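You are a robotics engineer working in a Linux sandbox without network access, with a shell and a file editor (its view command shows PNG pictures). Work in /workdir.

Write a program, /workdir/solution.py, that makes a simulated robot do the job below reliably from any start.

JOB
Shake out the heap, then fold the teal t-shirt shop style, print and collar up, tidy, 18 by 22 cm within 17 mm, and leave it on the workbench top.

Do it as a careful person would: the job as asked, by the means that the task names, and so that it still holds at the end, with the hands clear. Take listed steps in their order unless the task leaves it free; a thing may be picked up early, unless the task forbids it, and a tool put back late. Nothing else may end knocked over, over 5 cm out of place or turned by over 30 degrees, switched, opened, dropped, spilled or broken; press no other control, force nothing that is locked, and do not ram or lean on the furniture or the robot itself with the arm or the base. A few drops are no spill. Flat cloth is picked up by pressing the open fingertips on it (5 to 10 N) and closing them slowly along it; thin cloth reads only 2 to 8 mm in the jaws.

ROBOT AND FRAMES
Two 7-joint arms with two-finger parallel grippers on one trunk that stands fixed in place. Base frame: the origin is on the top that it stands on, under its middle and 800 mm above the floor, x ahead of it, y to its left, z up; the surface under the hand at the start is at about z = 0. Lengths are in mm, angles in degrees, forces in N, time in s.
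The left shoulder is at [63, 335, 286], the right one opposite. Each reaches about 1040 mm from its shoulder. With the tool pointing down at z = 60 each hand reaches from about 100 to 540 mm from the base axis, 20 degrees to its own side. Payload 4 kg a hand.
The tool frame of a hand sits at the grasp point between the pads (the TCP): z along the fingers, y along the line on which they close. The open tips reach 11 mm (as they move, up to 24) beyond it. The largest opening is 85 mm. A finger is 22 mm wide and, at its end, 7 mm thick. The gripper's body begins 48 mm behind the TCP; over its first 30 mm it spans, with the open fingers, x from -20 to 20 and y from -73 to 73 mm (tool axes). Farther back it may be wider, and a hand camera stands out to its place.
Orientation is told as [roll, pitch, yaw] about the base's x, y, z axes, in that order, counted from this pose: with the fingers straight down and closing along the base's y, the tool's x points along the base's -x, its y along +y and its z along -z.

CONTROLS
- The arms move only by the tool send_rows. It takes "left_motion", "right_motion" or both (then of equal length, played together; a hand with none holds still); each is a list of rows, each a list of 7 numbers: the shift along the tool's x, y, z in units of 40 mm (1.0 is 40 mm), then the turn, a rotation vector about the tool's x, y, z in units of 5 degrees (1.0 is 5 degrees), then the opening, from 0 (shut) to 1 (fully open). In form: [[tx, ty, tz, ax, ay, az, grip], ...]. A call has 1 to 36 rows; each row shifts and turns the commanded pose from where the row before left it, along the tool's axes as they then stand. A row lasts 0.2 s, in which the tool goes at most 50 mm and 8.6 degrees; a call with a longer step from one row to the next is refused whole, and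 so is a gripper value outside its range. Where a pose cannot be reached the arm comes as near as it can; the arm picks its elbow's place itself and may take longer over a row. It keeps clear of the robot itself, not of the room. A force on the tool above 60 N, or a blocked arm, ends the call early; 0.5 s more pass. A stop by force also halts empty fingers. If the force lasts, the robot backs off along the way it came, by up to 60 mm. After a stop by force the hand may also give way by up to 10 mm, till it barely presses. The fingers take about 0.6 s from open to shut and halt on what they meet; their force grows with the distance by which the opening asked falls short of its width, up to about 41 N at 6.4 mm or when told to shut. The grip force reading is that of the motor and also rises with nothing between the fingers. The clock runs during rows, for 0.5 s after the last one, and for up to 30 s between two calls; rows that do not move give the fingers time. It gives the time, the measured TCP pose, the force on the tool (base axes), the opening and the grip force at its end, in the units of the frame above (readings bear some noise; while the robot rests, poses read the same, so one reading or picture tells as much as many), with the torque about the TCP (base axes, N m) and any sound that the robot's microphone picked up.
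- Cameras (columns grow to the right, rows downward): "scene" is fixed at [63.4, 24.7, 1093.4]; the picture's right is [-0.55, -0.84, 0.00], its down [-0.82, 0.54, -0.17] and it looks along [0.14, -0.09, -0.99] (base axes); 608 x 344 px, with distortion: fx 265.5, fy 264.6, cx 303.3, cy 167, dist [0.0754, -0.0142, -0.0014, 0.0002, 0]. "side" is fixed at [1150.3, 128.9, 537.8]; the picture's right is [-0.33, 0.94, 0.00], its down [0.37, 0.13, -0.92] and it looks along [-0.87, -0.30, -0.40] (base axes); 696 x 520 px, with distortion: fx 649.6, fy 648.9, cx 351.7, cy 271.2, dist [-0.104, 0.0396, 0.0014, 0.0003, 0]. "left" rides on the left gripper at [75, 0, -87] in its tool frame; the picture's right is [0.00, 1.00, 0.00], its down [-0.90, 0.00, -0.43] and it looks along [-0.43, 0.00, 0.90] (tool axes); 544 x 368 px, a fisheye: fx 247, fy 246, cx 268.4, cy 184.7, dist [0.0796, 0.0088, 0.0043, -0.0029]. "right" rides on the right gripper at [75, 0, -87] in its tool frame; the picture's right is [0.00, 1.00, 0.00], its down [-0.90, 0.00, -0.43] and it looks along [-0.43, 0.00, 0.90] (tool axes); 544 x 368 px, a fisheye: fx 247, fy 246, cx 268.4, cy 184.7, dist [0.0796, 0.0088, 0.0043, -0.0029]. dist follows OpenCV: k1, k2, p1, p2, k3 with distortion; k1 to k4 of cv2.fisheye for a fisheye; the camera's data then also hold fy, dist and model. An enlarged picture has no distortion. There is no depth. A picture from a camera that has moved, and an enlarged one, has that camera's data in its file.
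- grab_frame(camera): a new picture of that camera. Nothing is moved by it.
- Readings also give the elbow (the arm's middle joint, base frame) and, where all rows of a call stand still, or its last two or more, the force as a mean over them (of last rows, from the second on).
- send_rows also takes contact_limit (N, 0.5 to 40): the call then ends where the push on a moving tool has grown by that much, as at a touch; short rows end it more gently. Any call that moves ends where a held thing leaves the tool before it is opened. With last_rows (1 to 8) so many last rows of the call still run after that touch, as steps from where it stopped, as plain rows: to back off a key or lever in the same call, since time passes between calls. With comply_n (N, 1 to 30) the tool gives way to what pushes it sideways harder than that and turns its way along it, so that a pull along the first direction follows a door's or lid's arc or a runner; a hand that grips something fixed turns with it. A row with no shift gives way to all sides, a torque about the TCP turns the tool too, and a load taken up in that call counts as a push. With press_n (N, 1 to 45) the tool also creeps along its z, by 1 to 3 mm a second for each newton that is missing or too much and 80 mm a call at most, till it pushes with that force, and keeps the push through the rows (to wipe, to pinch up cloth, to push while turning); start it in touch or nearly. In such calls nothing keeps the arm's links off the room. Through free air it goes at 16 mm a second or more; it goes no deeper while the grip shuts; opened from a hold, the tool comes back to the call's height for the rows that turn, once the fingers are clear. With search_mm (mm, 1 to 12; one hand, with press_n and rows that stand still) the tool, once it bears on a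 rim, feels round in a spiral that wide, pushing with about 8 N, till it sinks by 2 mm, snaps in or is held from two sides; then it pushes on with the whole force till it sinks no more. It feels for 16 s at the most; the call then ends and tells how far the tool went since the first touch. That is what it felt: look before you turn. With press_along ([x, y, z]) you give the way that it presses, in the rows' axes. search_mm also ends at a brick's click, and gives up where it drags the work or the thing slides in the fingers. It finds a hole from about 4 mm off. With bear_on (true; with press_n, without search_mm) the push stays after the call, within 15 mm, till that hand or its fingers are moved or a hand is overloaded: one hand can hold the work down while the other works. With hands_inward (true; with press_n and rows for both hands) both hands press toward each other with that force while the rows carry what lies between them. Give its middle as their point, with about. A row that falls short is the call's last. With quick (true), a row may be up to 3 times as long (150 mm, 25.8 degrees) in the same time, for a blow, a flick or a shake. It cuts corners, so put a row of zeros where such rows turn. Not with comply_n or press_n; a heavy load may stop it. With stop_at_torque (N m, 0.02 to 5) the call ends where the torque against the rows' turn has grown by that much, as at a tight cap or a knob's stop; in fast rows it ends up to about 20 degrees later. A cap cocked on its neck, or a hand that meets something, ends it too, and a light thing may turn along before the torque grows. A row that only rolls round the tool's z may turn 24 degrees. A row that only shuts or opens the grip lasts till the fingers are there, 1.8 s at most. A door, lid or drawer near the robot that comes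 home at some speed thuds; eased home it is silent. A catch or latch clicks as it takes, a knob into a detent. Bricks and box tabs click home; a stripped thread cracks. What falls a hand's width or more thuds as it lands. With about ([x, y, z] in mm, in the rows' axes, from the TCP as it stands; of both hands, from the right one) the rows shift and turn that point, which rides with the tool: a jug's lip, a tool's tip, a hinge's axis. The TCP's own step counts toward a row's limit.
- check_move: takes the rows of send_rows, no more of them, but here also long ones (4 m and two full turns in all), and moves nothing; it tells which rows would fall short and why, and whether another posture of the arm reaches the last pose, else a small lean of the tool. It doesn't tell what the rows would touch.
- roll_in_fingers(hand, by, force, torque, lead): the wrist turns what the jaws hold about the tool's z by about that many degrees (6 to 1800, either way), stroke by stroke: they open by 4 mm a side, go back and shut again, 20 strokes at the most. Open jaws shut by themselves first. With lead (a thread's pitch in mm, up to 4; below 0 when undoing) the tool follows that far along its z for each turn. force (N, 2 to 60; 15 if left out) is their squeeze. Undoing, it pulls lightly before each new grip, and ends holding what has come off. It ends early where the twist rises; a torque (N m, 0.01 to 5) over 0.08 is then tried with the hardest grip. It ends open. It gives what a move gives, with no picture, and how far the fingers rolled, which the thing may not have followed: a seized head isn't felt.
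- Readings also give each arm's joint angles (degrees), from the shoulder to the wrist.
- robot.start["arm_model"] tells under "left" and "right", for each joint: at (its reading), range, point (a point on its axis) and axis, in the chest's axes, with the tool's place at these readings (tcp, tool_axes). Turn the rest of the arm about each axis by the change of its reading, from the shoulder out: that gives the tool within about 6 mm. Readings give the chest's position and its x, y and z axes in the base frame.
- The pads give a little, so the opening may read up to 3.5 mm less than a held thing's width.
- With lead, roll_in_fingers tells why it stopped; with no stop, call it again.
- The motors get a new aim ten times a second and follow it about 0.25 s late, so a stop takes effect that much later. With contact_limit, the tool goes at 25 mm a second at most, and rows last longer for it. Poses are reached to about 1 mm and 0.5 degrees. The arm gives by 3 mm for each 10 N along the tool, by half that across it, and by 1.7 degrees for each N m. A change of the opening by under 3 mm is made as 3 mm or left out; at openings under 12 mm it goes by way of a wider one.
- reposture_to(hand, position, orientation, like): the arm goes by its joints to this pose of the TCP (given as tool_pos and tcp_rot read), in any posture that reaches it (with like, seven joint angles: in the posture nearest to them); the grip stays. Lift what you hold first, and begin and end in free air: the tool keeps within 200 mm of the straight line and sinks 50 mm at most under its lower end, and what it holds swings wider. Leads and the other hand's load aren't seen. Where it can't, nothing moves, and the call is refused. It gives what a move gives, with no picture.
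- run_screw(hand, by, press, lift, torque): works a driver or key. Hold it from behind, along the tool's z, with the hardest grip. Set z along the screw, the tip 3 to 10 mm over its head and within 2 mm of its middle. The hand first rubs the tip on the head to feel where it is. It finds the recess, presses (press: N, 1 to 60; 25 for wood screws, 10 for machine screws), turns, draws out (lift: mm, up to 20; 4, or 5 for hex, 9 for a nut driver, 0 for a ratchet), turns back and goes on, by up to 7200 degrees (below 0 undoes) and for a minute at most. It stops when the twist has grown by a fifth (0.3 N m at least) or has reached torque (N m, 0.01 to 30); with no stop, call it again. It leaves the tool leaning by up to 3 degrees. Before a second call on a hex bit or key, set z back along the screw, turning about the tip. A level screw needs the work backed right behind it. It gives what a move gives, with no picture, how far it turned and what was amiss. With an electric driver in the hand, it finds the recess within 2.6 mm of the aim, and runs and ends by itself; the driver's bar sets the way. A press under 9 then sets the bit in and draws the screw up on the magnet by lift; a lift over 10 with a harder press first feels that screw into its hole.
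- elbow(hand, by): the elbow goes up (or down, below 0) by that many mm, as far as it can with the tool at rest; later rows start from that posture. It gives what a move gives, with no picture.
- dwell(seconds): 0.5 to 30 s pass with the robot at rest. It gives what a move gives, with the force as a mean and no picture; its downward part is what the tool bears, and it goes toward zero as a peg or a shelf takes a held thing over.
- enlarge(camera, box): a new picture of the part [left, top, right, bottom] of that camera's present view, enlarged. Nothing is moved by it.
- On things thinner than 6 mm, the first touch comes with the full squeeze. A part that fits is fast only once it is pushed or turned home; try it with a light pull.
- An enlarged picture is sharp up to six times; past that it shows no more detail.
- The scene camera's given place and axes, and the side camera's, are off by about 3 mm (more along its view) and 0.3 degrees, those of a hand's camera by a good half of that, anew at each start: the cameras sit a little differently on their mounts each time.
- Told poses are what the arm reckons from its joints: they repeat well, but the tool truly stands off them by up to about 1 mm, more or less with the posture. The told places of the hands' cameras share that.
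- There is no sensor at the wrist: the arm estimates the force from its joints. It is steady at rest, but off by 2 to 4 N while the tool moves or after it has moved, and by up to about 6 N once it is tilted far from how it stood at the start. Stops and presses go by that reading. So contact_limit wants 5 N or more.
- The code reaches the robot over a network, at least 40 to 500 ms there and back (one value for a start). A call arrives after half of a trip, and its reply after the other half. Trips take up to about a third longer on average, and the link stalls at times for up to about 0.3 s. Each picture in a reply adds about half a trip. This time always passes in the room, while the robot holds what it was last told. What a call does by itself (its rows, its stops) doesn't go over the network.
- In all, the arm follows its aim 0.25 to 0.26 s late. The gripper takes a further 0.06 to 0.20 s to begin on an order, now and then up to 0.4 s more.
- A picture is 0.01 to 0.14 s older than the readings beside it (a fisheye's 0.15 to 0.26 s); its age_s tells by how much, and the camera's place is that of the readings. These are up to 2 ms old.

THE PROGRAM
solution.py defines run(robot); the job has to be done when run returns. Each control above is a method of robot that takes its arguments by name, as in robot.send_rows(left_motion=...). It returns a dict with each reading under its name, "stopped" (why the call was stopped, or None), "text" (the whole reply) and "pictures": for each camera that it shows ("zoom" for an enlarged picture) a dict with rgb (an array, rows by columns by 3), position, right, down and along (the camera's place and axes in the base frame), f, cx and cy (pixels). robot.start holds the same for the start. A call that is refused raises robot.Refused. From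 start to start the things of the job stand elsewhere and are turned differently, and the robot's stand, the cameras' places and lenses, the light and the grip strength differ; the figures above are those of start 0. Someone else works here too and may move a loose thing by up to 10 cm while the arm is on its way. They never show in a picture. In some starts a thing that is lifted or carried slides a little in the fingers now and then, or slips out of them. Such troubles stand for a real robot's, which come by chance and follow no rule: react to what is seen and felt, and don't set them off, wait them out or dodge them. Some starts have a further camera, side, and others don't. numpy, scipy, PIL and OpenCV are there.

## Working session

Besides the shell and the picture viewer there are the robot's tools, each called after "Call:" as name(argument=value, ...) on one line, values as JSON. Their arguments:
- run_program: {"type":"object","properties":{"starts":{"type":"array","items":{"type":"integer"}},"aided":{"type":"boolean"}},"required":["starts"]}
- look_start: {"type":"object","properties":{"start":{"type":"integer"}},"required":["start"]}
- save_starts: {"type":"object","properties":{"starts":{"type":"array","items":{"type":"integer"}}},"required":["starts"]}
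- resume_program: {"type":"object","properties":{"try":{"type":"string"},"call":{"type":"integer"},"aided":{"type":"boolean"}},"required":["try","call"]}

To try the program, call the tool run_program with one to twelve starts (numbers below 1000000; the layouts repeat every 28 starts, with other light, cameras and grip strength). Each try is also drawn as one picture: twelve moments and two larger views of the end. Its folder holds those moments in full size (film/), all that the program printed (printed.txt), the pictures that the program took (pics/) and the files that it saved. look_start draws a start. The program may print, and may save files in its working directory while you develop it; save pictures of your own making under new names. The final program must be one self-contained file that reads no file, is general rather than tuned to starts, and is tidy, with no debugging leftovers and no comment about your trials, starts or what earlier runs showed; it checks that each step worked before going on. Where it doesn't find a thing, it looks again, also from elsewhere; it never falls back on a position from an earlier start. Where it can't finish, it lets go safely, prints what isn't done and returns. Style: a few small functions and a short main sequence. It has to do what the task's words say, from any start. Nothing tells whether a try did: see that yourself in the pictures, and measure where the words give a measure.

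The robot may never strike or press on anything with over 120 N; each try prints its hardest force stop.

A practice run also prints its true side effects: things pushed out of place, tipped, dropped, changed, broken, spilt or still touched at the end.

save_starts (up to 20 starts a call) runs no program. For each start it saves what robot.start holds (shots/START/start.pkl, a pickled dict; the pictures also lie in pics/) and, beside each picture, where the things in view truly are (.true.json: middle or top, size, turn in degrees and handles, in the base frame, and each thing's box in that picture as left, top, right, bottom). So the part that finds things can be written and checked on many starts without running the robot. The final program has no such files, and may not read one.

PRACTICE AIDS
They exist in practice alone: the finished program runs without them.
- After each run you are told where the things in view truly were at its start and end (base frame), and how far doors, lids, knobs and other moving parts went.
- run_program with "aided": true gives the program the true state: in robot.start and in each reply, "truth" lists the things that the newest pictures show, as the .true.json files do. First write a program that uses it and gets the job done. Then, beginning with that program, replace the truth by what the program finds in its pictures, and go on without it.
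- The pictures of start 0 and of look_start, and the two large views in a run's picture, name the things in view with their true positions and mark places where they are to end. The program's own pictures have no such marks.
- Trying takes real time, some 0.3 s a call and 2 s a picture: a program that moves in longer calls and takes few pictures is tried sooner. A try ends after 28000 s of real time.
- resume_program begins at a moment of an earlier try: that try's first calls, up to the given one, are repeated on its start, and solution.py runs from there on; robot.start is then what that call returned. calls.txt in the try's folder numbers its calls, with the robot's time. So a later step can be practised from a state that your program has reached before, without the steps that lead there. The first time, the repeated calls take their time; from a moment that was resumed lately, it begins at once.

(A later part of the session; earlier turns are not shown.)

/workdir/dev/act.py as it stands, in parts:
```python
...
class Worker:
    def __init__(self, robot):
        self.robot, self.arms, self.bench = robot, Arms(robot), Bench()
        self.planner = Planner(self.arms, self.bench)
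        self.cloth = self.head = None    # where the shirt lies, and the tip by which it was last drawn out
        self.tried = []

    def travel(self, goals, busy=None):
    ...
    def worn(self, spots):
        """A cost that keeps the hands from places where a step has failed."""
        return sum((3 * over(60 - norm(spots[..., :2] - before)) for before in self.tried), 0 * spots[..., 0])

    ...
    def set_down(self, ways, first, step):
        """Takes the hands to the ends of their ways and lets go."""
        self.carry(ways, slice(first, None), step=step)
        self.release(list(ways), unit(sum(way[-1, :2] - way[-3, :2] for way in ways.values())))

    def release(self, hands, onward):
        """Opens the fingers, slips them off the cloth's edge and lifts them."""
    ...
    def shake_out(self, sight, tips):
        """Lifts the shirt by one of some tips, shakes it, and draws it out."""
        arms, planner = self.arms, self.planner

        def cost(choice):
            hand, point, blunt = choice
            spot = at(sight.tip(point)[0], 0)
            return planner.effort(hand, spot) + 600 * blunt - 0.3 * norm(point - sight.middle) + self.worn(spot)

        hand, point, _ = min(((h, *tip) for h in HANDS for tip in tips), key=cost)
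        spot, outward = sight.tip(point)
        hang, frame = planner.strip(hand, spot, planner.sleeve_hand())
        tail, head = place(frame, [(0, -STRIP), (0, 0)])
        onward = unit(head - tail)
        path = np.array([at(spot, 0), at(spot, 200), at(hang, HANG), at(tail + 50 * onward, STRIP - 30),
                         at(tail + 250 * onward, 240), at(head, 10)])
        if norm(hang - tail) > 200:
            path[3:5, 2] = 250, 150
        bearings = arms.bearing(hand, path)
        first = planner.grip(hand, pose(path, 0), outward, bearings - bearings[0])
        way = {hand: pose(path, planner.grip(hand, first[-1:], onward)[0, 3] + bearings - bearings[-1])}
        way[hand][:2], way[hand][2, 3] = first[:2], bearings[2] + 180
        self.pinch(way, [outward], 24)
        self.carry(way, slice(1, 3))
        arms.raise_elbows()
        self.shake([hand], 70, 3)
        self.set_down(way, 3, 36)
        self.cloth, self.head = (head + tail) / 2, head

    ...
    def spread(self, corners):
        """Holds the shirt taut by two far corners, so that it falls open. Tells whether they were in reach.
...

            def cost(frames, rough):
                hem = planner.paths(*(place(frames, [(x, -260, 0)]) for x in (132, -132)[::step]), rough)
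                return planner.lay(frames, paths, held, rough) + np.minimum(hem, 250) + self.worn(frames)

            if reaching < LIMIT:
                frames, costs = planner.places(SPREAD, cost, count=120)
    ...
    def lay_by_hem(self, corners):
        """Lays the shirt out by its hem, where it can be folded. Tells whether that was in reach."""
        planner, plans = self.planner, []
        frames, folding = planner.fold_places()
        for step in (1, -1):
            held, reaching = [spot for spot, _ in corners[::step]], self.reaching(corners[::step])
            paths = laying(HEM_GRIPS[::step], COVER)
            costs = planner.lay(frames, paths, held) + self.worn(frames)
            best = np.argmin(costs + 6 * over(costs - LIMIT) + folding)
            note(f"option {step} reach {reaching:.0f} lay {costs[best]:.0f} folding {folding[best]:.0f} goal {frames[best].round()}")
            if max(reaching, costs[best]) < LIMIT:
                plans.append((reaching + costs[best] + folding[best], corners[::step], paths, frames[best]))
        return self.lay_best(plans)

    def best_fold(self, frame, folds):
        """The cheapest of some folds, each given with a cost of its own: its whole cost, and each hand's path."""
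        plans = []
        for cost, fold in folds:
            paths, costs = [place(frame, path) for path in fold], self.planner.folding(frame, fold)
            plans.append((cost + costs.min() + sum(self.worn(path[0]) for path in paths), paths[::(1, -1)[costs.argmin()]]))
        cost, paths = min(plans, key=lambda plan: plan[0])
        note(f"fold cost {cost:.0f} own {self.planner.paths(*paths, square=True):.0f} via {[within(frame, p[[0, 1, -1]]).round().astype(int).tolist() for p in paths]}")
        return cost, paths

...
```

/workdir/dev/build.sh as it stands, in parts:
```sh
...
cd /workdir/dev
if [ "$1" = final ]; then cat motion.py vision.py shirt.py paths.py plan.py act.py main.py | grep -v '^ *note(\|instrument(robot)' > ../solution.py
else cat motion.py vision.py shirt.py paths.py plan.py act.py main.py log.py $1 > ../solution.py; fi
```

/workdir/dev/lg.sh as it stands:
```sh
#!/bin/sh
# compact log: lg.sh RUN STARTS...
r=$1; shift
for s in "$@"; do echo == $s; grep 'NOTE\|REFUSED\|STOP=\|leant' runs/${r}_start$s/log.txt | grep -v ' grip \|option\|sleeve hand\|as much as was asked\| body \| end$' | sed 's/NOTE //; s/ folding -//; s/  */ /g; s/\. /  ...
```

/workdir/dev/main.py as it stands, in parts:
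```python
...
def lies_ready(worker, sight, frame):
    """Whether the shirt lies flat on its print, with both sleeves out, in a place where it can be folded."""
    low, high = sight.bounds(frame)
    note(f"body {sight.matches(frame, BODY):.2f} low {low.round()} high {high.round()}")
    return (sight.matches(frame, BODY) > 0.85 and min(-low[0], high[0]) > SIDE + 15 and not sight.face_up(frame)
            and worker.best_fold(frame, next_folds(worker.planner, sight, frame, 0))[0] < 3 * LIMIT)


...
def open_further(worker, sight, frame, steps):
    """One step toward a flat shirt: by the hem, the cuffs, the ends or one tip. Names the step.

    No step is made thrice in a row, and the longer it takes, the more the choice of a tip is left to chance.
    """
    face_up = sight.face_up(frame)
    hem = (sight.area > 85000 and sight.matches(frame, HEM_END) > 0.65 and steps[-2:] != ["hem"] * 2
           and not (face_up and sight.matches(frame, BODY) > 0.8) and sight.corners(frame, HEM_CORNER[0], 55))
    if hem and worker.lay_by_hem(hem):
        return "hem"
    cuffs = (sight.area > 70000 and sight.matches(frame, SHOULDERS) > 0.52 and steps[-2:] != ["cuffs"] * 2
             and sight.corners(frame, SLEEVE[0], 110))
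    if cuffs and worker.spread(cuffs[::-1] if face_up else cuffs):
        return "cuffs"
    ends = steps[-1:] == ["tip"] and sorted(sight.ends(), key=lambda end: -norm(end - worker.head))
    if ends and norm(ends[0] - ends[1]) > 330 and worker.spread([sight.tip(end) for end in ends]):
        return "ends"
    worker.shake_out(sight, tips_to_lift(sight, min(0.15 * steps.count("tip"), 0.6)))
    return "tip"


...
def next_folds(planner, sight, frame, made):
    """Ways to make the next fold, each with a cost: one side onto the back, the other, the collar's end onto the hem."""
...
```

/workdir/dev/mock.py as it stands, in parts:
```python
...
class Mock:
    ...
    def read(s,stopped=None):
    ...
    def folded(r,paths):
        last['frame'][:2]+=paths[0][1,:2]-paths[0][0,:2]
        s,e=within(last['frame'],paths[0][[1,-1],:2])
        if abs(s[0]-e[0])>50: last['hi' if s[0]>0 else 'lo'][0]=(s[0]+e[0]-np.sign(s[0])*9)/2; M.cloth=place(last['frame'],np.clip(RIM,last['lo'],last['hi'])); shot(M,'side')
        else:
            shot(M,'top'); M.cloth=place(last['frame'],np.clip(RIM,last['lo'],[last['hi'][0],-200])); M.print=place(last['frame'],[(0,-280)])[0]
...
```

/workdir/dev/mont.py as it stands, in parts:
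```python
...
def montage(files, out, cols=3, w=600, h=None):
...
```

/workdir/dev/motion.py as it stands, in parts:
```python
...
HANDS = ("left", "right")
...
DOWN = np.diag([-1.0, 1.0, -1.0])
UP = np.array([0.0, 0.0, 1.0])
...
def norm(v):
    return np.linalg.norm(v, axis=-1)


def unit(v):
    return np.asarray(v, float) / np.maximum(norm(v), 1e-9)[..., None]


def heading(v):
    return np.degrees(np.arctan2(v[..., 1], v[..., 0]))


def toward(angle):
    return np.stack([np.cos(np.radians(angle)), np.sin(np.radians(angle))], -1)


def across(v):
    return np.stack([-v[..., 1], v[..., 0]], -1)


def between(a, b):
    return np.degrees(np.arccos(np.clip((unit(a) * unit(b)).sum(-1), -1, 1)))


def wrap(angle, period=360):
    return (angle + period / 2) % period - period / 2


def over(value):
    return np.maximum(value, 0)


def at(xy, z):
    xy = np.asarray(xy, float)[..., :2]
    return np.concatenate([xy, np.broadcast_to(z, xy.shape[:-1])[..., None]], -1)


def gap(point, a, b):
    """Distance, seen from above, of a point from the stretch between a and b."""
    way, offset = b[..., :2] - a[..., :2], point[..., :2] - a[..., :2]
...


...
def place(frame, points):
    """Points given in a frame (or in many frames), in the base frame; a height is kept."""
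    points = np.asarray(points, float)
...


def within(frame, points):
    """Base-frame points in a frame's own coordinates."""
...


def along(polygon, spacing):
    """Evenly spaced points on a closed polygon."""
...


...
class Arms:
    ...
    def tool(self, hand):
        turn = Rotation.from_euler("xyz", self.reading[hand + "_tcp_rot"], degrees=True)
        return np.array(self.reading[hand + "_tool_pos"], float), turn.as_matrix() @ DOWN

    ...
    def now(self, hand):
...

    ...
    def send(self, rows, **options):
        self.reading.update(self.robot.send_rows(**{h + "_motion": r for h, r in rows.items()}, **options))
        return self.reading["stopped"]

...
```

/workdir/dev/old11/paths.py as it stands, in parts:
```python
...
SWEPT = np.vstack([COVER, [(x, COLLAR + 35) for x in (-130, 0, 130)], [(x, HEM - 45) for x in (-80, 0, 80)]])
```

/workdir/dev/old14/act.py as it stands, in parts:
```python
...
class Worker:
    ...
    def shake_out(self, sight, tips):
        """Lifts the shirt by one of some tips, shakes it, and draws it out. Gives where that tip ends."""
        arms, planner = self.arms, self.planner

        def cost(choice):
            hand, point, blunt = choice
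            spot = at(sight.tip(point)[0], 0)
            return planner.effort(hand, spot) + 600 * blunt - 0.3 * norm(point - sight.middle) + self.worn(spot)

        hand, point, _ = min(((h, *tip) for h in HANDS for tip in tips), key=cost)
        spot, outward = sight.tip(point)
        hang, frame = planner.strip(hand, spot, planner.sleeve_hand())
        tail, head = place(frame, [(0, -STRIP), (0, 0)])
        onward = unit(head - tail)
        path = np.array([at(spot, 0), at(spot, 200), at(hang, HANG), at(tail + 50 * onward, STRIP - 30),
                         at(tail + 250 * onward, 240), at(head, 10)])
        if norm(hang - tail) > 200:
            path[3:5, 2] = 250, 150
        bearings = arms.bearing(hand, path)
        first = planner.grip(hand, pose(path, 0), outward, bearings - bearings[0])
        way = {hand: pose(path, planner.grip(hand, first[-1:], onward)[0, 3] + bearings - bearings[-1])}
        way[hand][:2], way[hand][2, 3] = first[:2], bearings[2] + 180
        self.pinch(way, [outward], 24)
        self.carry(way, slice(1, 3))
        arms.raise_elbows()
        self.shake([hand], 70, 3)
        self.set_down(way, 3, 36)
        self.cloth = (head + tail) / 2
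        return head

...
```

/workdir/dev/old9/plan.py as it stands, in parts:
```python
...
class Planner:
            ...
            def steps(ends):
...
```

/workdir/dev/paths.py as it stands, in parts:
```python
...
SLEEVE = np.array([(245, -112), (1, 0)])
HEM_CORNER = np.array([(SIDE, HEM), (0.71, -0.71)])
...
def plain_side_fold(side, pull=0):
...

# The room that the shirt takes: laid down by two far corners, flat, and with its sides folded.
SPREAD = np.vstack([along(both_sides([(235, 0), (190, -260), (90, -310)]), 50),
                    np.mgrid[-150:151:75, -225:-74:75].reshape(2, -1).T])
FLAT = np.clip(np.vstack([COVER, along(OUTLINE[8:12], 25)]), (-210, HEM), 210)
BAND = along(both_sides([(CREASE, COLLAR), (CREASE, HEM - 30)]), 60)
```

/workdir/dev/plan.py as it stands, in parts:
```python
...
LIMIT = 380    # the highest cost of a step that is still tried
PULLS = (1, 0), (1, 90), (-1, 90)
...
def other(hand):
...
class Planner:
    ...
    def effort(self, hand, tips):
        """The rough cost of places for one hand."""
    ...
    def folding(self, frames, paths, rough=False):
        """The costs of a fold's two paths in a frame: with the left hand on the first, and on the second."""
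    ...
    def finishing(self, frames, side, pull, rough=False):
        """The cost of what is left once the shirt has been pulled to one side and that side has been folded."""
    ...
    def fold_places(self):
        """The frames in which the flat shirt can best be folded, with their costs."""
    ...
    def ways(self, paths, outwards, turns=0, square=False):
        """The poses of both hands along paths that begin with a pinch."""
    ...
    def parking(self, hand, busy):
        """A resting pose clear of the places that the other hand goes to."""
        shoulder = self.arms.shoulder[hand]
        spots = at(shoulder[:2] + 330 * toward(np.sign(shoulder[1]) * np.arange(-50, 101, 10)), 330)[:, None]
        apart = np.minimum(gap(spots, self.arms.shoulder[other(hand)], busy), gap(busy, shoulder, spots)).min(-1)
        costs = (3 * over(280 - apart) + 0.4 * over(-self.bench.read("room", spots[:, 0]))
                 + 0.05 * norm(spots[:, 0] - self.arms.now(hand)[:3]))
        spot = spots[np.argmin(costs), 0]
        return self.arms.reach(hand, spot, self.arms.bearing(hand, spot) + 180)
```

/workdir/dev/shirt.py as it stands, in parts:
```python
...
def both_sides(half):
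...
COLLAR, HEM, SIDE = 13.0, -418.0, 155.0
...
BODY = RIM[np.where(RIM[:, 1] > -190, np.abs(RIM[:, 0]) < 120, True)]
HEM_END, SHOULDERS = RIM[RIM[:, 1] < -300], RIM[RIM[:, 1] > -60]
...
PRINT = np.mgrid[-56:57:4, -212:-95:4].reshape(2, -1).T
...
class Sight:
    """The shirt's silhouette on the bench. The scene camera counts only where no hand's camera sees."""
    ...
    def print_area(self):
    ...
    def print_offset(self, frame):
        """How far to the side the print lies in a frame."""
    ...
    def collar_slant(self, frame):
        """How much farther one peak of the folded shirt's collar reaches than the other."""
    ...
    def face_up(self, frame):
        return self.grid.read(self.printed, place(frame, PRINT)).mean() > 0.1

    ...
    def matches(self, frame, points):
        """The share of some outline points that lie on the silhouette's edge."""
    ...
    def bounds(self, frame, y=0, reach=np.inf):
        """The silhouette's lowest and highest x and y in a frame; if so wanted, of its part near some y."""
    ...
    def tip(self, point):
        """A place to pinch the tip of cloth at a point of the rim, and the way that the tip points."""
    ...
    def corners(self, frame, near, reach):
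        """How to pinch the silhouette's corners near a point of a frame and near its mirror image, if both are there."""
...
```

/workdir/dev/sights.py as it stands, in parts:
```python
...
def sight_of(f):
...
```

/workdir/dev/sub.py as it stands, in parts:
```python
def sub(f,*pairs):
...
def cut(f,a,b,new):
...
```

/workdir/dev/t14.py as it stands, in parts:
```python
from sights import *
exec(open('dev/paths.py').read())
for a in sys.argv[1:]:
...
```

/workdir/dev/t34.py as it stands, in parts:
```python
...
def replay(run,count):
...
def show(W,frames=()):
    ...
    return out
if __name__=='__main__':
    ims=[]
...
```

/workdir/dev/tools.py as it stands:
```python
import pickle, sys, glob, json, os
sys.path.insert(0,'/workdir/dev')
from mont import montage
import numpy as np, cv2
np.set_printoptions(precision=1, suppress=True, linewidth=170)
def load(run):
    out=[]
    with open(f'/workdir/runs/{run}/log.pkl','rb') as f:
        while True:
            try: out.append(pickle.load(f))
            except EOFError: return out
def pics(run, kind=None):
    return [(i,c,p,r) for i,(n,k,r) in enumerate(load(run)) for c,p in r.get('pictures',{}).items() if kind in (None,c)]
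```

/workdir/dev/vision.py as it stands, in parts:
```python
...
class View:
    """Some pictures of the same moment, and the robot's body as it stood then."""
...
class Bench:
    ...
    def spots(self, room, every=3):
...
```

View /workdir/v/a.png

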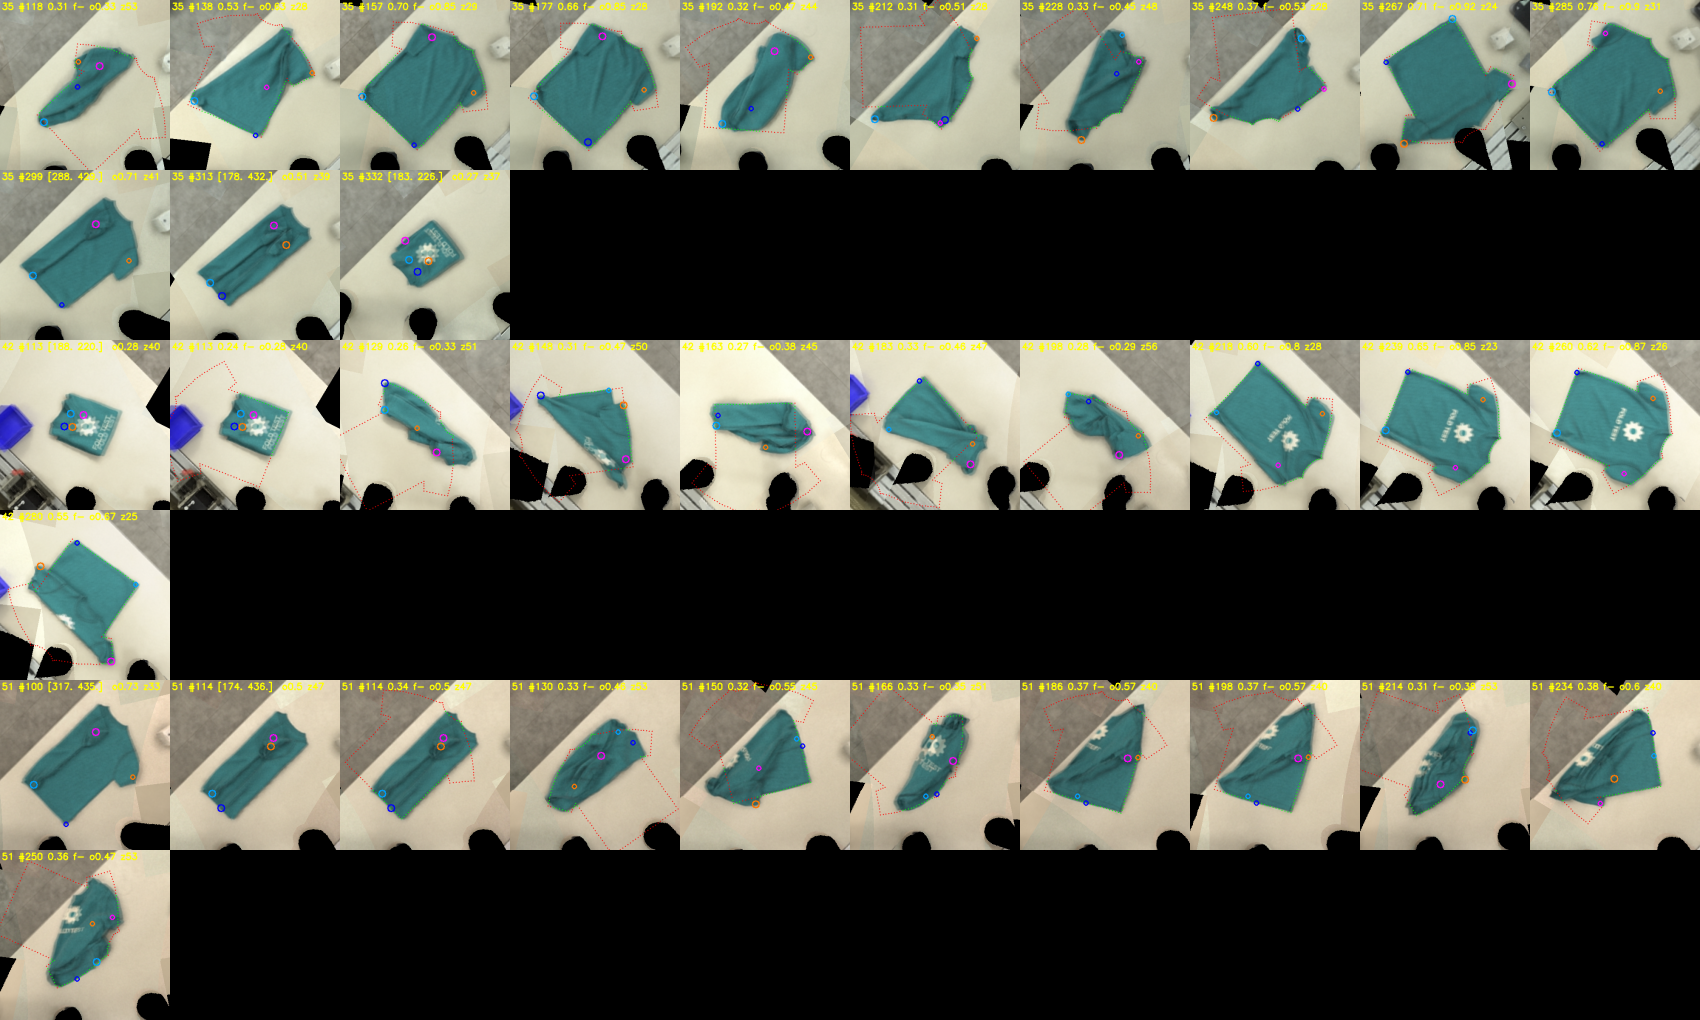

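```bash
cd /workdir; rm -f v/a.png; python3 dev/close.py 6 160 015_start9:-1:-100 015_start21:-1:-100 015_start25:-1:-100 015_start34:-1:-100 015_start36:-1:-100 015_start10:-1:-100 015_start31:6:-100 015_start31:-1:-100 015_start35:-1:-100 015_start42:6:-100 015_start28:-1:-100 015_start44:-1:-100; cat > dev/t39.py <<'E'
from sights import *
for run in sys.argv[1:]:
  for d in sorted(glob.glob(f'runs/{run}_start*')):
    for f in sorted(glob.glob(f'{d}/sight*.pkl')):
        text=pickle.load(open(f,'rb'))[0]
        if 'made 3' not in text: continue
        s,v,text,frame,truth,n=sight_of(f); dd=np.ptp(s.bounds(frame),axis=0)
        print(d[9:],n,dd.round(),f'fill {s.area/dd.prod():.2f} slant {s.collar_slant(frame):.0f} off {s.print_area() and s.print_offset(frame):.0f} print {s.print_area()}', *((within(frame,np.array(truth['neck'])).round(),truth['neck'][2],'top',truth['top_z']) if truth else ()), text[-5:])
E
python3 dev/t39.py 015; python3 -c "
import numpy as np
o=np.array([-60,25.]);U=np.array([-.7071,.7071]);V=np.array([-.7071,-.7071]);d=np.array([117,-660])-o;print(d@U,d@V)"
```

```text
start10 112 [167. 221.] fill 0.93 slant 8 off 5 print 7404 [  18. -198.] 2.0 top 37.0  True
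start21 300 [195. 207.] fill 0.83 slant 15 off 13 print 6816 [ -23. -190.] 5.0 top 45.0 False
start25 303 [191. 216.] fill 0.92 slant 5 off 4 print 5116 [   2. -199.] 2.0 top 41.0  True
start28 222 [183. 228.] fill 0.92 slant 3 off 10 print 6528 [   5. -210.] 2.0 top 36.0  True
start31 111 [182. 214.] fill 0.92 slant 6 off 10 print 7644 [  -2. -200.] 2.0 top 44.0 False
start31 244 [190. 223.] fill 0.88 slant 3 off 2 print 7652 [  -1. -205.] 2.0 top 38.0  True
start34 126 [193. 225.] fill 0.89 slant 1 off 9 print 6476 [  -9. -209.] 2.0 top 39.0  True
start35 332 [183. 226.] fill 0.91 slant 4 off 1 print 7260 [   7. -205.] 2.0 top 37.0 False
start36 113 [181. 209.] fill 0.89 slant 11 off 2 print 5848 [ -11. -189.] 20.0 top 58.0  True
start42 113 [188. 220.] fill 0.92 slant 10 off 1 print 6900 [   3. -197.] 2.0 top 40.0 False
start44 132 [177. 221.] fill 0.95 slant 3 off 8 print 6140 [   0. -203.] 2.0 top 42.0  True
start9 134 [186. 219.] fill 0.90 slant 7 off 2 print 6472 [ -23. -200.] 3.0 top 38.0  True
-609.5201999999999 359.2068
```

View /workdir/v/a.png

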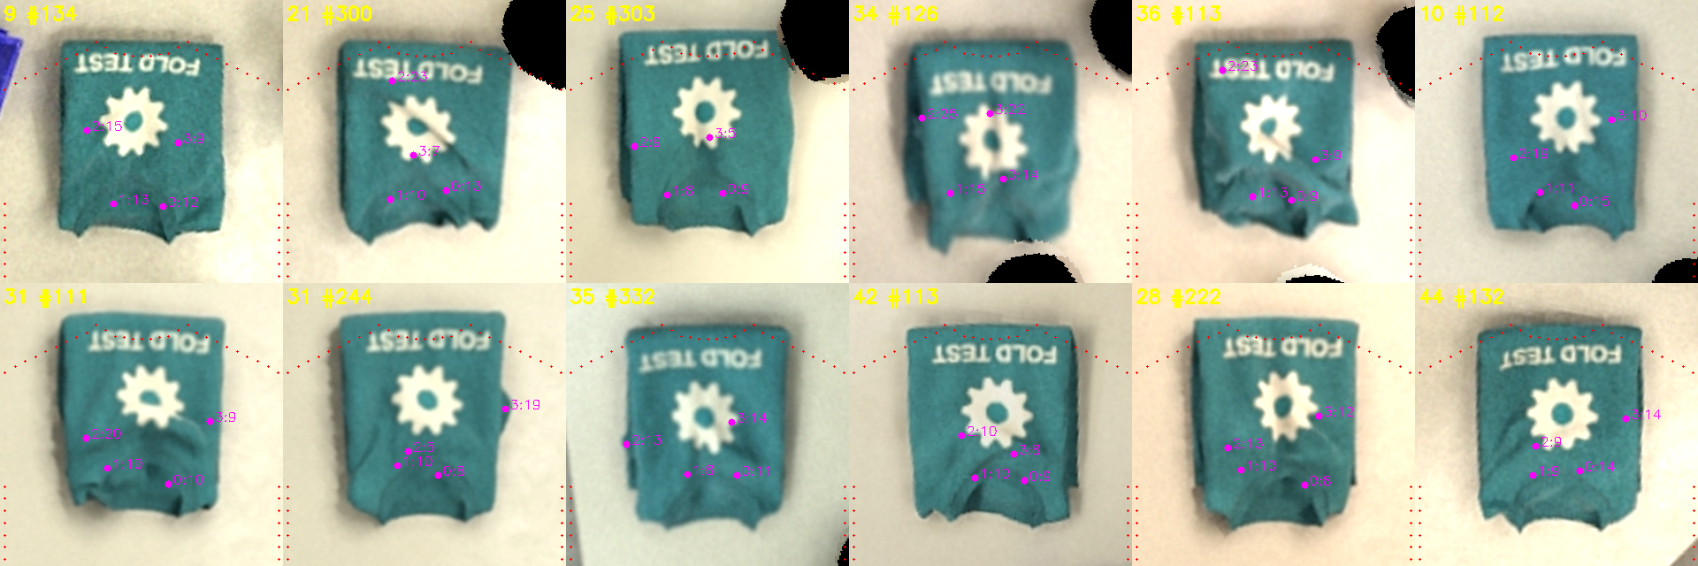

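```bash
cd /workdir; cat > dev/t41.py <<'E'
# leans in the top fold, relative to its direction
from sights import *
for run in sys.argv[1:]:
  for d in sorted(glob.glob(f'runs/{run}_start*')):
    L=load(d[5:])
    for f in sorted(glob.glob(f'{d}/sight*.pkl')):
        text,_,_,frame,truth,n=pickle.load(open(f,'rb'))
        if 'made 3' not in text or not truth: continue
        k=max(i for i in range(n) if L[i][0]=='send_rows' and len(L[i][1].get('left_motion',[]))==9 and L[i][2].get('left_gripper_width',99)<15)
        e=max(i for i in range(k,n) if L[i][0]=='send_rows' and L[i][2]['left_gripper_width']<15)
        fwd=-toward(frame[2]+90); out=''
        for h in HANDS:
            for i in (k,e):
                r=L[i][2]; A=Rotation.from_euler('xyz',r[h+'_tcp_rot'],degrees=True).as_matrix()@DOWN; lean=unit(A[:2,2])*between(A[:,2],-UP)
                out+=f" {lean@fwd:4.0f},{lean@across(fwd):4.0f} sw{wrap(heading(A[:2,1])-heading(fwd),180):4.0f}"
            out+=f" w{r[h+'_gripper_width']:4.1f} |"
        print(d[5:].replace('_start',':').ljust(7),out,'neck',truth['neck'][2],'top',truth['top_z'])
E
python3 dev/t41.py 015 014 012; sh dev/lg.sh 015 35 | sed -n 6,11p | cut -c1-150
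```

```text
015:10     -0,  24 sw   1    3,  28 sw  -0 w 2.7 |   -0, -21 sw   1   -0,  -0 sw   1 w 3.3 | neck 2.0 top 37.0
015:21    -28,  14 sw   7  -11,  -9 sw   2 w 2.0 |   35,  22 sw  -4   32,   9 sw   1 w 3.2 | neck 5.0 top 45.0
015:25    -13,  15 sw   5    0,   0 sw   4 w 5.0 |   50,  24 sw   5   31,  13 sw  12 w 2.2 | neck 2.0 top 41.0
015:28     20,  -2 sw   1   15,  -1 sw   1 w 3.3 |  -18, -22 sw  -3    0,   0 sw   0 w 3.7 | neck 2.0 top 36.0
015:31     -0,  10 sw   1   15,  -0 sw   2 w 3.5 |    0, -10 sw   2   -0,   0 sw   2 w 3.1 | neck 2.0 top 44.0
015:31      0,  10 sw  -1   15,  -2 sw  -0 w 2.3 |    0,  -7 sw  -1   -0,   0 sw  -1 w 6.6 | neck 2.0 top 38.0
015:34     -3,  31 sw   6  -10,  30 sw   8 w 2.0 |   -6,  13 sw  26   32,   7 sw  28 w 3.6 | neck 2.0 top 39.0
015:35     15,  29 sw  -2   -2,  28 sw   2 w 5.6 |    3,  -0 sw   2    0,   0 sw   2 w 3.2 | neck 2.0 top 37.0
015:36     -0,  -0 sw  11   30,  -3 sw  14 w 4.6 |    0,  -0 sw   1   12,  25 sw  -2 w 2.3 | neck 20.0 top 58.0
015:42     -0,  18 sw   1    0,  -0 sw   1 w 4.8 |    0,  -3 sw   1   15,   1 sw   0 w 2.9 | neck 2.0 top 40.0
015:44      0,  10 sw   0   -0,   0 sw   0 w 4.0 |   -0, -14 sw   0   29,  -8 sw   3 w 1.9 | neck 2.0 top 42.0
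015:9       1,  32 sw  -2   -7,  31 sw   0 w 1.9 |    0,  14 sw  -1    0,  -0 sw  -2 w 2.4 | neck 3.0 top 38.0
014:13      1,  13 sw  -2   15,  -1 sw  -2 w 3.6 |   -0,   0 sw  -2    0,   0 sw  -2 w 4.0 | neck 2.0 top 34.0
014:15     -0,  28 sw   0    5,  28 sw  -1 w 2.7 |   -3, -14 sw -10   -0,   0 sw -10 w 3.0 | neck 2.0 top 35.0
014:16    -12,  20 sw  -1   -0,   0 sw  -4 w 4.0 |   13,  -6 sw  -3   29, -10 sw  -1 w 1.6 | neck 3.0 top 50.0
014:18      1,  32 sw  -3    6,  28 sw  -4 w 4.4 |   -1, -11 sw  -2    0,   0 sw  -3 w 2.0 | neck 2.0 top 35.0
014:19      0,  11 sw  -1   15,  -1 sw  -1 w 1.9 |   -0, -14 sw  -1    0,   0 sw  -1 w 3.5 | neck 4.0 top 36.0
014:2       0,   0 sw -27    0,   0 sw -27 w 2.8 |   -3,   4 sw  35   -3,   4 sw  35 w43.5 | neck 42.0 top 93.0
014:20      0,  14 sw  -1   15,  -2 sw  -1 w 4.0 |   -0,   0 sw  -1    0,   0 sw  -1 w 3.6 | neck 2.0 top 38.0
014:22      3,   6 sw -21   15,  -4 sw -22 w 4.3 |    3, -17 sw   9    0,  -0 sw   8 w 2.0 | neck 2.0 top 36.0
014:4       1,  31 sw  -1    7,  27 sw  -3 w 3.6 |   -0,  -7 sw  -2   -0,  -0 sw  -1 w 3.1 | neck 2.0 top 37.0
014:6     -12,  29 sw   3  -12,  29 sw   3 w 3.1 |   14,  -6 sw -10   14,  -6 sw -10 w 5.2 | neck 2.0 top 36.0
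014:8      -0,  32 sw   1  -13,  29 sw   4 w 2.8 |   -0,  10 sw   0   14,  -5 sw   1 w 3.2 | neck 28.0 top 46.0
012:0       1,  11 sw  -1   15,  -1 sw  -1 w 3.7 |   -0, -14 sw  -1   -0,   0 sw  -1 w 1.9 | neck 2.0 top 38.0
012:10      0,  28 sw  -1   18,  26 sw  -5 w 2.7 |   -0, -17 sw  -0    0,   0 sw  -0 w 2.1 | neck 12.0 top 48.0
012:11     -1,  21 sw   2    2,  28 sw   2 w 1.9 |    1, -24 sw   2   -0,   0 sw   2 w 2.4 | neck 3.0 top 36.0
012:12     21,  -1 sw  -0   15,  -0 sw  -1 w 2.6 |  -20, -21 sw  -5    0,  -0 sw  -0 w 2.6 | neck 2.0 top 37.0
012:14      0,  21 sw   0   -0,   0 sw  -0 w 1.5 |    0,  -4 sw  -0   16,   0 sw  -0 w 2.4 | neck 3.0 top 41.0
012:16     -0,  10 sw   3    0,   0 sw   3 w 5.2 |    1, -14 sw   3   30,  -5 sw   4 w 2.9 | neck 2.0 top 44.0
012:2      -0,  21 sw   0   -7,  13 sw   1 w 3.6 |    0,  -0 sw   1   30,   0 sw   1 w 1.3 | neck 2.0 top 40.0
012:3       0,  17 sw  -1   15,  -2 sw  -0 w 3.2 |   -0,  -7 sw  -0   -7, -13 sw  -2 w 2.0 | neck 2.0 top 44.0
012:5       1, -32 sw   2   18, -26 sw   7 w 2.9 |   -1,  11 sw   2  -11,   8 sw   3 w 1.9 | neck 2.0 top 37.0
012:7      -1,  28 sw   2    6,  27 sw  -0 w 1.7 |   -3, -18 sw  -9   -0,   0 sw  -9 w 1.9 | neck 2.0 top 41.0
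#46 t=145.0 chosen [464 -96 -52] costs [29]
#66 t=203.7 area 52068 share 0.28 print 0 ['cuffs']
#82 t=258.4 area 38632 share 0.27 print 2572 ['tip']
#82 t=258.4 chosen [464 -96 -52] costs [238, 6]
#102 t=315.7 area 62952 share 0.41 print 0 ['ends']
#118 t=372.3 area 45640 share 0.31 print 0 ['tip']
```

```bash
cd /workdir; cat > dev/t42.py <<'E'
# print seen before a hem lay, and the face after it
from sights import *
out=[]
for d in sorted(glob.glob('runs/01[2-5]_start*')):
    fs=sorted(glob.glob(f'{d}/sight*.pkl')); T=[pickle.load(open(f,'rb'))[0].split() for f in fs]
    for f,a,b in zip(fs,T,T[1:]):
        if a[0]=='area' and b[0]=='area' and 85000<float(a[1])<118000 and float(b[1])>120000:
            s,v,text,frame,truth,n=sight_of(f)
            if s.matches(frame,HEM_END)<0.65: continue
            p=within(frame,s.grid.xy[s.printed]).reshape(-1,2); p=p[np.abs(p[:,0])<80]
            out.append((float(b[5])>2000,4*((p[:,1]<-180)&(p[:,1]>-220)).sum(),4*(p[:,1]>=-180).sum(),int(s.bounds(frame,-100)[1,1]),int(within(frame,s.rim[np.abs(within(frame,s.rim)[:,0])<20])[:,1].max()),d[5:].replace('_start',':')))
for o in sorted(out): print('UP' if o[0] else 'dn',*o[1:3],*o[4:],end=' | ')
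E
python3 dev/t42.py
```

```text
dn 0 0 -183 015:28 | dn 0 0 -159 015:36 | dn 0 0 -150 015:42 | dn 0 0 -168 015:31 | dn 0 0 -167 012:14 | dn 0 0 -142 015:44 | dn 0 0 -165 012:12 | dn 0 0 -152 014:20 | dn 0 0 -136 014:22 | dn 0 0 -125 012:11 | dn 0 0 -134 015:51 | dn 0 0 -172 012:0 | dn 0 0 -138 012:10 | dn 0 0 -183 012:5 | dn 0 0 -174 015:28 | dn 0 0 -140 012:6 | dn 0 0 -139 014:4 | dn 0 0 -130 015:31 | dn 0 0 -122 014:18 | dn 0 0 -147 012:3 | dn 0 0 -126 015:34 | dn 0 0 -135 014:9 | dn 0 0 -157 014:15 | dn 0 0 -133 012:16 | dn 0 0 -117 014:13 | dn 0 0 -119 015:21 | dn 0 0 -137 014:16 | dn 0 0 -124 014:6 | dn 0 0 -99 015:21 | dn 0 0 -88 015:35 | dn 0 4 -153 012:2 | dn 0 4 -146 014:2 | dn 0 4 -146 015:10 | dn 0 8 -162 014:19 | dn 0 16 -126 014:8 | dn 0 20 -127 015:9 | dn 0 160 -140 015:25 | UP 0 0 -131 015:28 | UP 652 0 -111 015:25 | UP 1264 4436 -2 015:42 | UP 2492 24 -159 015:21 | 
```

```bash
cd /workdir; for d in runs/01[2-5]_start*; do grep -h " body " $d/log.txt | awk -v d=${d#runs/} '$5>0.66 && $5<0.9 {print d,$2,$5,$6,$7,$8,$9,$10,$11}' | tr -d '[].' | sed 's/_start/:/'; done | column -c 200 | head -30
```

```text
bash: column: command not found
grep: runs/013_start6/log.txt: No such file or directory
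```

```bash
cd /workdir; for d in runs/01[245]_start*; do grep -h " body " $d/log.txt | tr -d '[]' | awk -v d=${d#runs/} '$5>0.66 && $5<0.9 {printf "%s %s %s %d %d | ", d,$2,$5,$7,$10}' | sed 's/_start/:/g'; done
```

```text
012:0 #46 0.69 -246 219 | 012:11 #66 0.70 -229 238 | 012:12 #47 0.69 -244 231 | 012:16 #69 0.71 -212 220 | 012:2 #49 0.70 -240 243 | 012:3 #47 0.71 -223 233 | 012:4 #136 0.72 -234 217 | 012:6 #46 0.72 -235 244 | 012:6 #66 0.68 -189 219 | 012:6 #91 0.72 -254 241 | 012:7 #101 0.71 -234 248 | 014:13 #47 0.72 -216 230 | 014:15 #47 0.71 -235 223 | 014:16 #68 0.72 -220 229 | 014:18 #67 0.69 -235 229 | 014:2 #51 0.71 -242 242 | 014:2 #189 0.69 -238 97 | 014:20 #47 0.70 -246 228 | 014:22 #67 0.71 -231 242 | 014:4 #86 0.89 -193 229 | 014:6 #47 0.72 -232 244 | 014:8 #68 0.72 -221 255 | 014:9 #66 0.72 -234 243 | 014:9 #106 0.83 -198 149 | 015:10 #46 0.72 -241 234 | 015:21 #110 0.72 -237 259 | 015:21 #154 0.71 -200 231 | 015:21 #174 0.79 -203 214 | 015:21 #225 0.70 -223 203 | 015:25 #81 0.72 -229 243 | 015:25 #116 0.72 -236 242 | 015:25 #151 0.72 -222 245 | 015:25 #186 0.72 -224 245 | 015:25 #231 0.70 -212 223 | 015:28 #46 0.67 -244 229 | 015:28 #82 0.70 -90 194 | 015:28 #116 0.70 -206 232 | 015:31 #47 0.68 -231 234 | 015:31 #178 0.72 -226 220 | 015:34 #46 0.72 -233 238 | 015:35 #177 0.88 -161 191 | 015:35 #267 0.72 -233 255 | 015:36 #47 0.72 -229 235 | 015:42 #49 0.71 -249 226 | 015:42 #218 0.76 -204 136 | 015:42 #239 0.76 -200 175 | 015:42 #260 0.78 -192 197 | 015:44 #68 0.72 -253 236 | 015:51 #67 0.69 -248 241 | 015:9 #66 0.72 -236 248 | 015:9 #87 0.89 -191 195 | 
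```

```bash
cd /workdir; mkdir -p dev/old15; cp dev/{motion,vision,shirt,paths,plan,act,main}.py dev/old15/; cat > /tmp/e.py <<'E'
import sys; sys.path.insert(0,'dev')
from sub import *
sub('shirt.py','place(frame, PRINT)).mean() > 0.1','place(frame, PRINT)).mean() > 0.035')
sub('plan.py','''        apart = np.minimum(gap(spots, self.arms.shoulder[other(hand)], busy), gap(busy, shoulder, spots)).min(-1)
        costs = (3 * over(280 - apart) + 0.4 * over(-self.bench.read("room", spots[:, 0]))
                 + 0.05 * norm(spots[:, 0] - self.arms.now(hand)[:3]))''',
'''        clear = np.minimum(gap(spots, self.arms.shoulder[other(hand)], busy), gap(busy, shoulder, spots)).min(-1)
        costs = (3 * over(280 - clear) + 0.4 * over(-self.bench.read("room", spots[:, 0]))
                 + 10 * over(-self.bench.read("aloft", spots[:, 0])) + 0.05 * norm(spots[:, 0] - self.arms.now(hand)[:3]))''',
'''        def cost(frames, rough):
            return np.min([self.folding(frames, plain_side_fold(side, pull), rough).min(0)
                           + self.finishing(frames, side, pull, rough) for side, pull in PULLS[:1 if rough else None]], 0)
''','''        def cost(frames, rough):
            folds = [self.folding(frames, plain_side_fold(side, pull), rough).min(0) + self.finishing(frames, side, pull, rough)
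                     for side, pull in PULLS[:1 if rough else None]]
            return np.min(folds, 0) + 12 * over(-self.bench.read("free", place(frames, SWEPT))).max(-1)
''')
sub('paths.py','''# The room that the shirt takes: laid down by two far corners, flat, and with its sides folded.
''','''# The room that the shirt takes: laid down by two far corners, flat, swept by its shoulders as they land, and with its sides folded.
''','''BAND = along(''','''SWEPT = both_sides([(30, 45), (90, 40), (150, 25), (190, -10)])
BAND = along(''')
sub('act.py','''        self.cloth = self.head = None    # where the shirt lies, and the tip by which it was last drawn out
        self.tried = []
''','''        self.cloth = None    # where the shirt lies
        self.held = []    # where it was last let go
        self.tried = []    # where steps have failed
''','self.cloth, self.head = (head + tail) / 2, head','self.cloth = (head + tail) / 2',
'''        self.release(list(ways), unit(sum(way[-1, :2] - way[-3, :2] for way in ways.values())))
''','''        self.release(list(ways), unit(sum(way[-1, :2] - way[-3, :2] for way in ways.values())))
        self.held = [way[-1, :2] for way in ways.values()]
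''',
'''            hand, point, blunt = choice
            spot = at(sight.tip(point)[0], 0)
            return planner.effort(hand, spot) + 600 * blunt - 0.3 * norm(point - sight.middle) + self.worn(spot)
''','''            hand, point, own = choice
            spot = at(sight.tip(point)[0], 0)
            again = any(norm(spot[:2] - before) < 70 for before in self.held)
            return planner.effort(hand, spot) + 600 * own - 0.3 * norm(point - sight.middle) + 150 * again + self.worn(spot)
''','if max(reaching, costs[best]) < LIMIT:','if reaching < LIMIT and costs[best] < 1.3 * LIMIT:')
sub('main.py','''    return (sight.matches(frame, BODY) > 0.85 and min(-low[0], high[0]) > SIDE + 15 and not sight.face_up(frame)
            and worker.best_fold(frame, next_folds(worker.planner, sight, frame, 0))[0] < 3 * LIMIT)''',
'''    return (sight.matches(frame, BODY) > 0.77 and abs(high[1] - COLLAR) < 15 and min(-low[0], high[0]) > SIDE + 15
            and not sight.face_up(frame)
            and worker.best_fold(frame, next_folds(worker.planner, sight, frame, 0))[0] < 3 * LIMIT)''',
'worker.head','worker.held[0]')
cut('main.py','    face_up = sight.face_up(frame)\n    hem =','    ends = steps[-1:]','''    face_up = sight.face_up(frame)
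    hem_flat = sight.area > 85000 and sight.matches(frame, HEM_END) > 0.65
    cuffs_out = sight.area > 70000 and sight.matches(frame, SHOULDERS) > 0.52 or hem_flat and face_up
    hem = hem_flat and steps[-2:] != ["hem"] * 2 and sight.corners(frame, HEM_CORNER[0], 55)
    cuffs = cuffs_out and steps[-2:] != ["cuffs"] * 2 and sight.corners(frame, SLEEVE[0], 110)
    if hem and not (face_up and cuffs) and worker.lay_by_hem(hem):
        return "hem"
    if cuffs and worker.spread(cuffs[::-1] if face_up else cuffs):
        return "cuffs"
''')
E
python3 /tmp/e.py; cat > dev/t43.py <<'E'
# replan the step after some sights of real runs: RUN:sight index ...
from t34 import *
exec(open('/workdir/dev/main.py').read())
def note(t,*a):
    if t.startswith(('option','fold cost')): print('   ',t[:130])
def state(run,i):
    fs=sorted(glob.glob(f'/workdir/runs/{run}/sight*.pkl')); text,pictures,mid,frame,truth,n=pickle.load(open(fs[i],'rb')); v=View([],None); v.pictures=pictures
    W=replay(run,3); W.planner.fold_places(); sites=W.planner.sites
    W=replay(run,3+len({pickle.load(open(f,'rb'))[5] for f in fs[:i+1]})-1); W.planner.sites=sites
    return W,Sight(v,mid),frame
if __name__=='__main__':
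    ims=[]; np.set_printoptions(precision=0,suppress=True)
    for a in sys.argv[1:]:
        run,i=a.split(':'); W,s,f=state(run,int(i)); got=[]; print(a)
        W.lay=lambda c,p,fr,st=False: got.append(fr); W.shake_out=lambda *a:None
        r='ready' if lies_ready(W,s,f) else open_further(W,s,f,[]); print('  ->',r,got); ims+=show(W,[f]+got)
    montage(ims,'/workdir/v/a.png',4,425)
E
sed -i "s/^if __name__=='__main__':/if __name__=='__main__':/" dev/t34.py; rm -f v/a.png; (python3 dev/t43.py 015_start21:8 015_start21:10 > /tmp/o2.txt 2>&1; cp v/a.png v/b.png) & sleep 1; time python3 dev/t43.py 015_start25:4 015_start25:10 015_start25:12 015_start21:7; wait; cat /tmp/o2.txt
```

```text
015_start25:4
  -> hem [array([ 296., -216., -165.])]
015_start25:10
  -> cuffs [array([440., 432., -82.])]
015_start25:12
  -> hem [array([ 368.,  192., -165.])]
015_start21:7
  -> hem [array([ 296., -216., -165.])]
015_start21:8
  -> ready []
015_start21:10
  -> hem [array([176., -48., 158.])]
real	1m49.644s
user	2m43.860s
sys	0m6.320s
```

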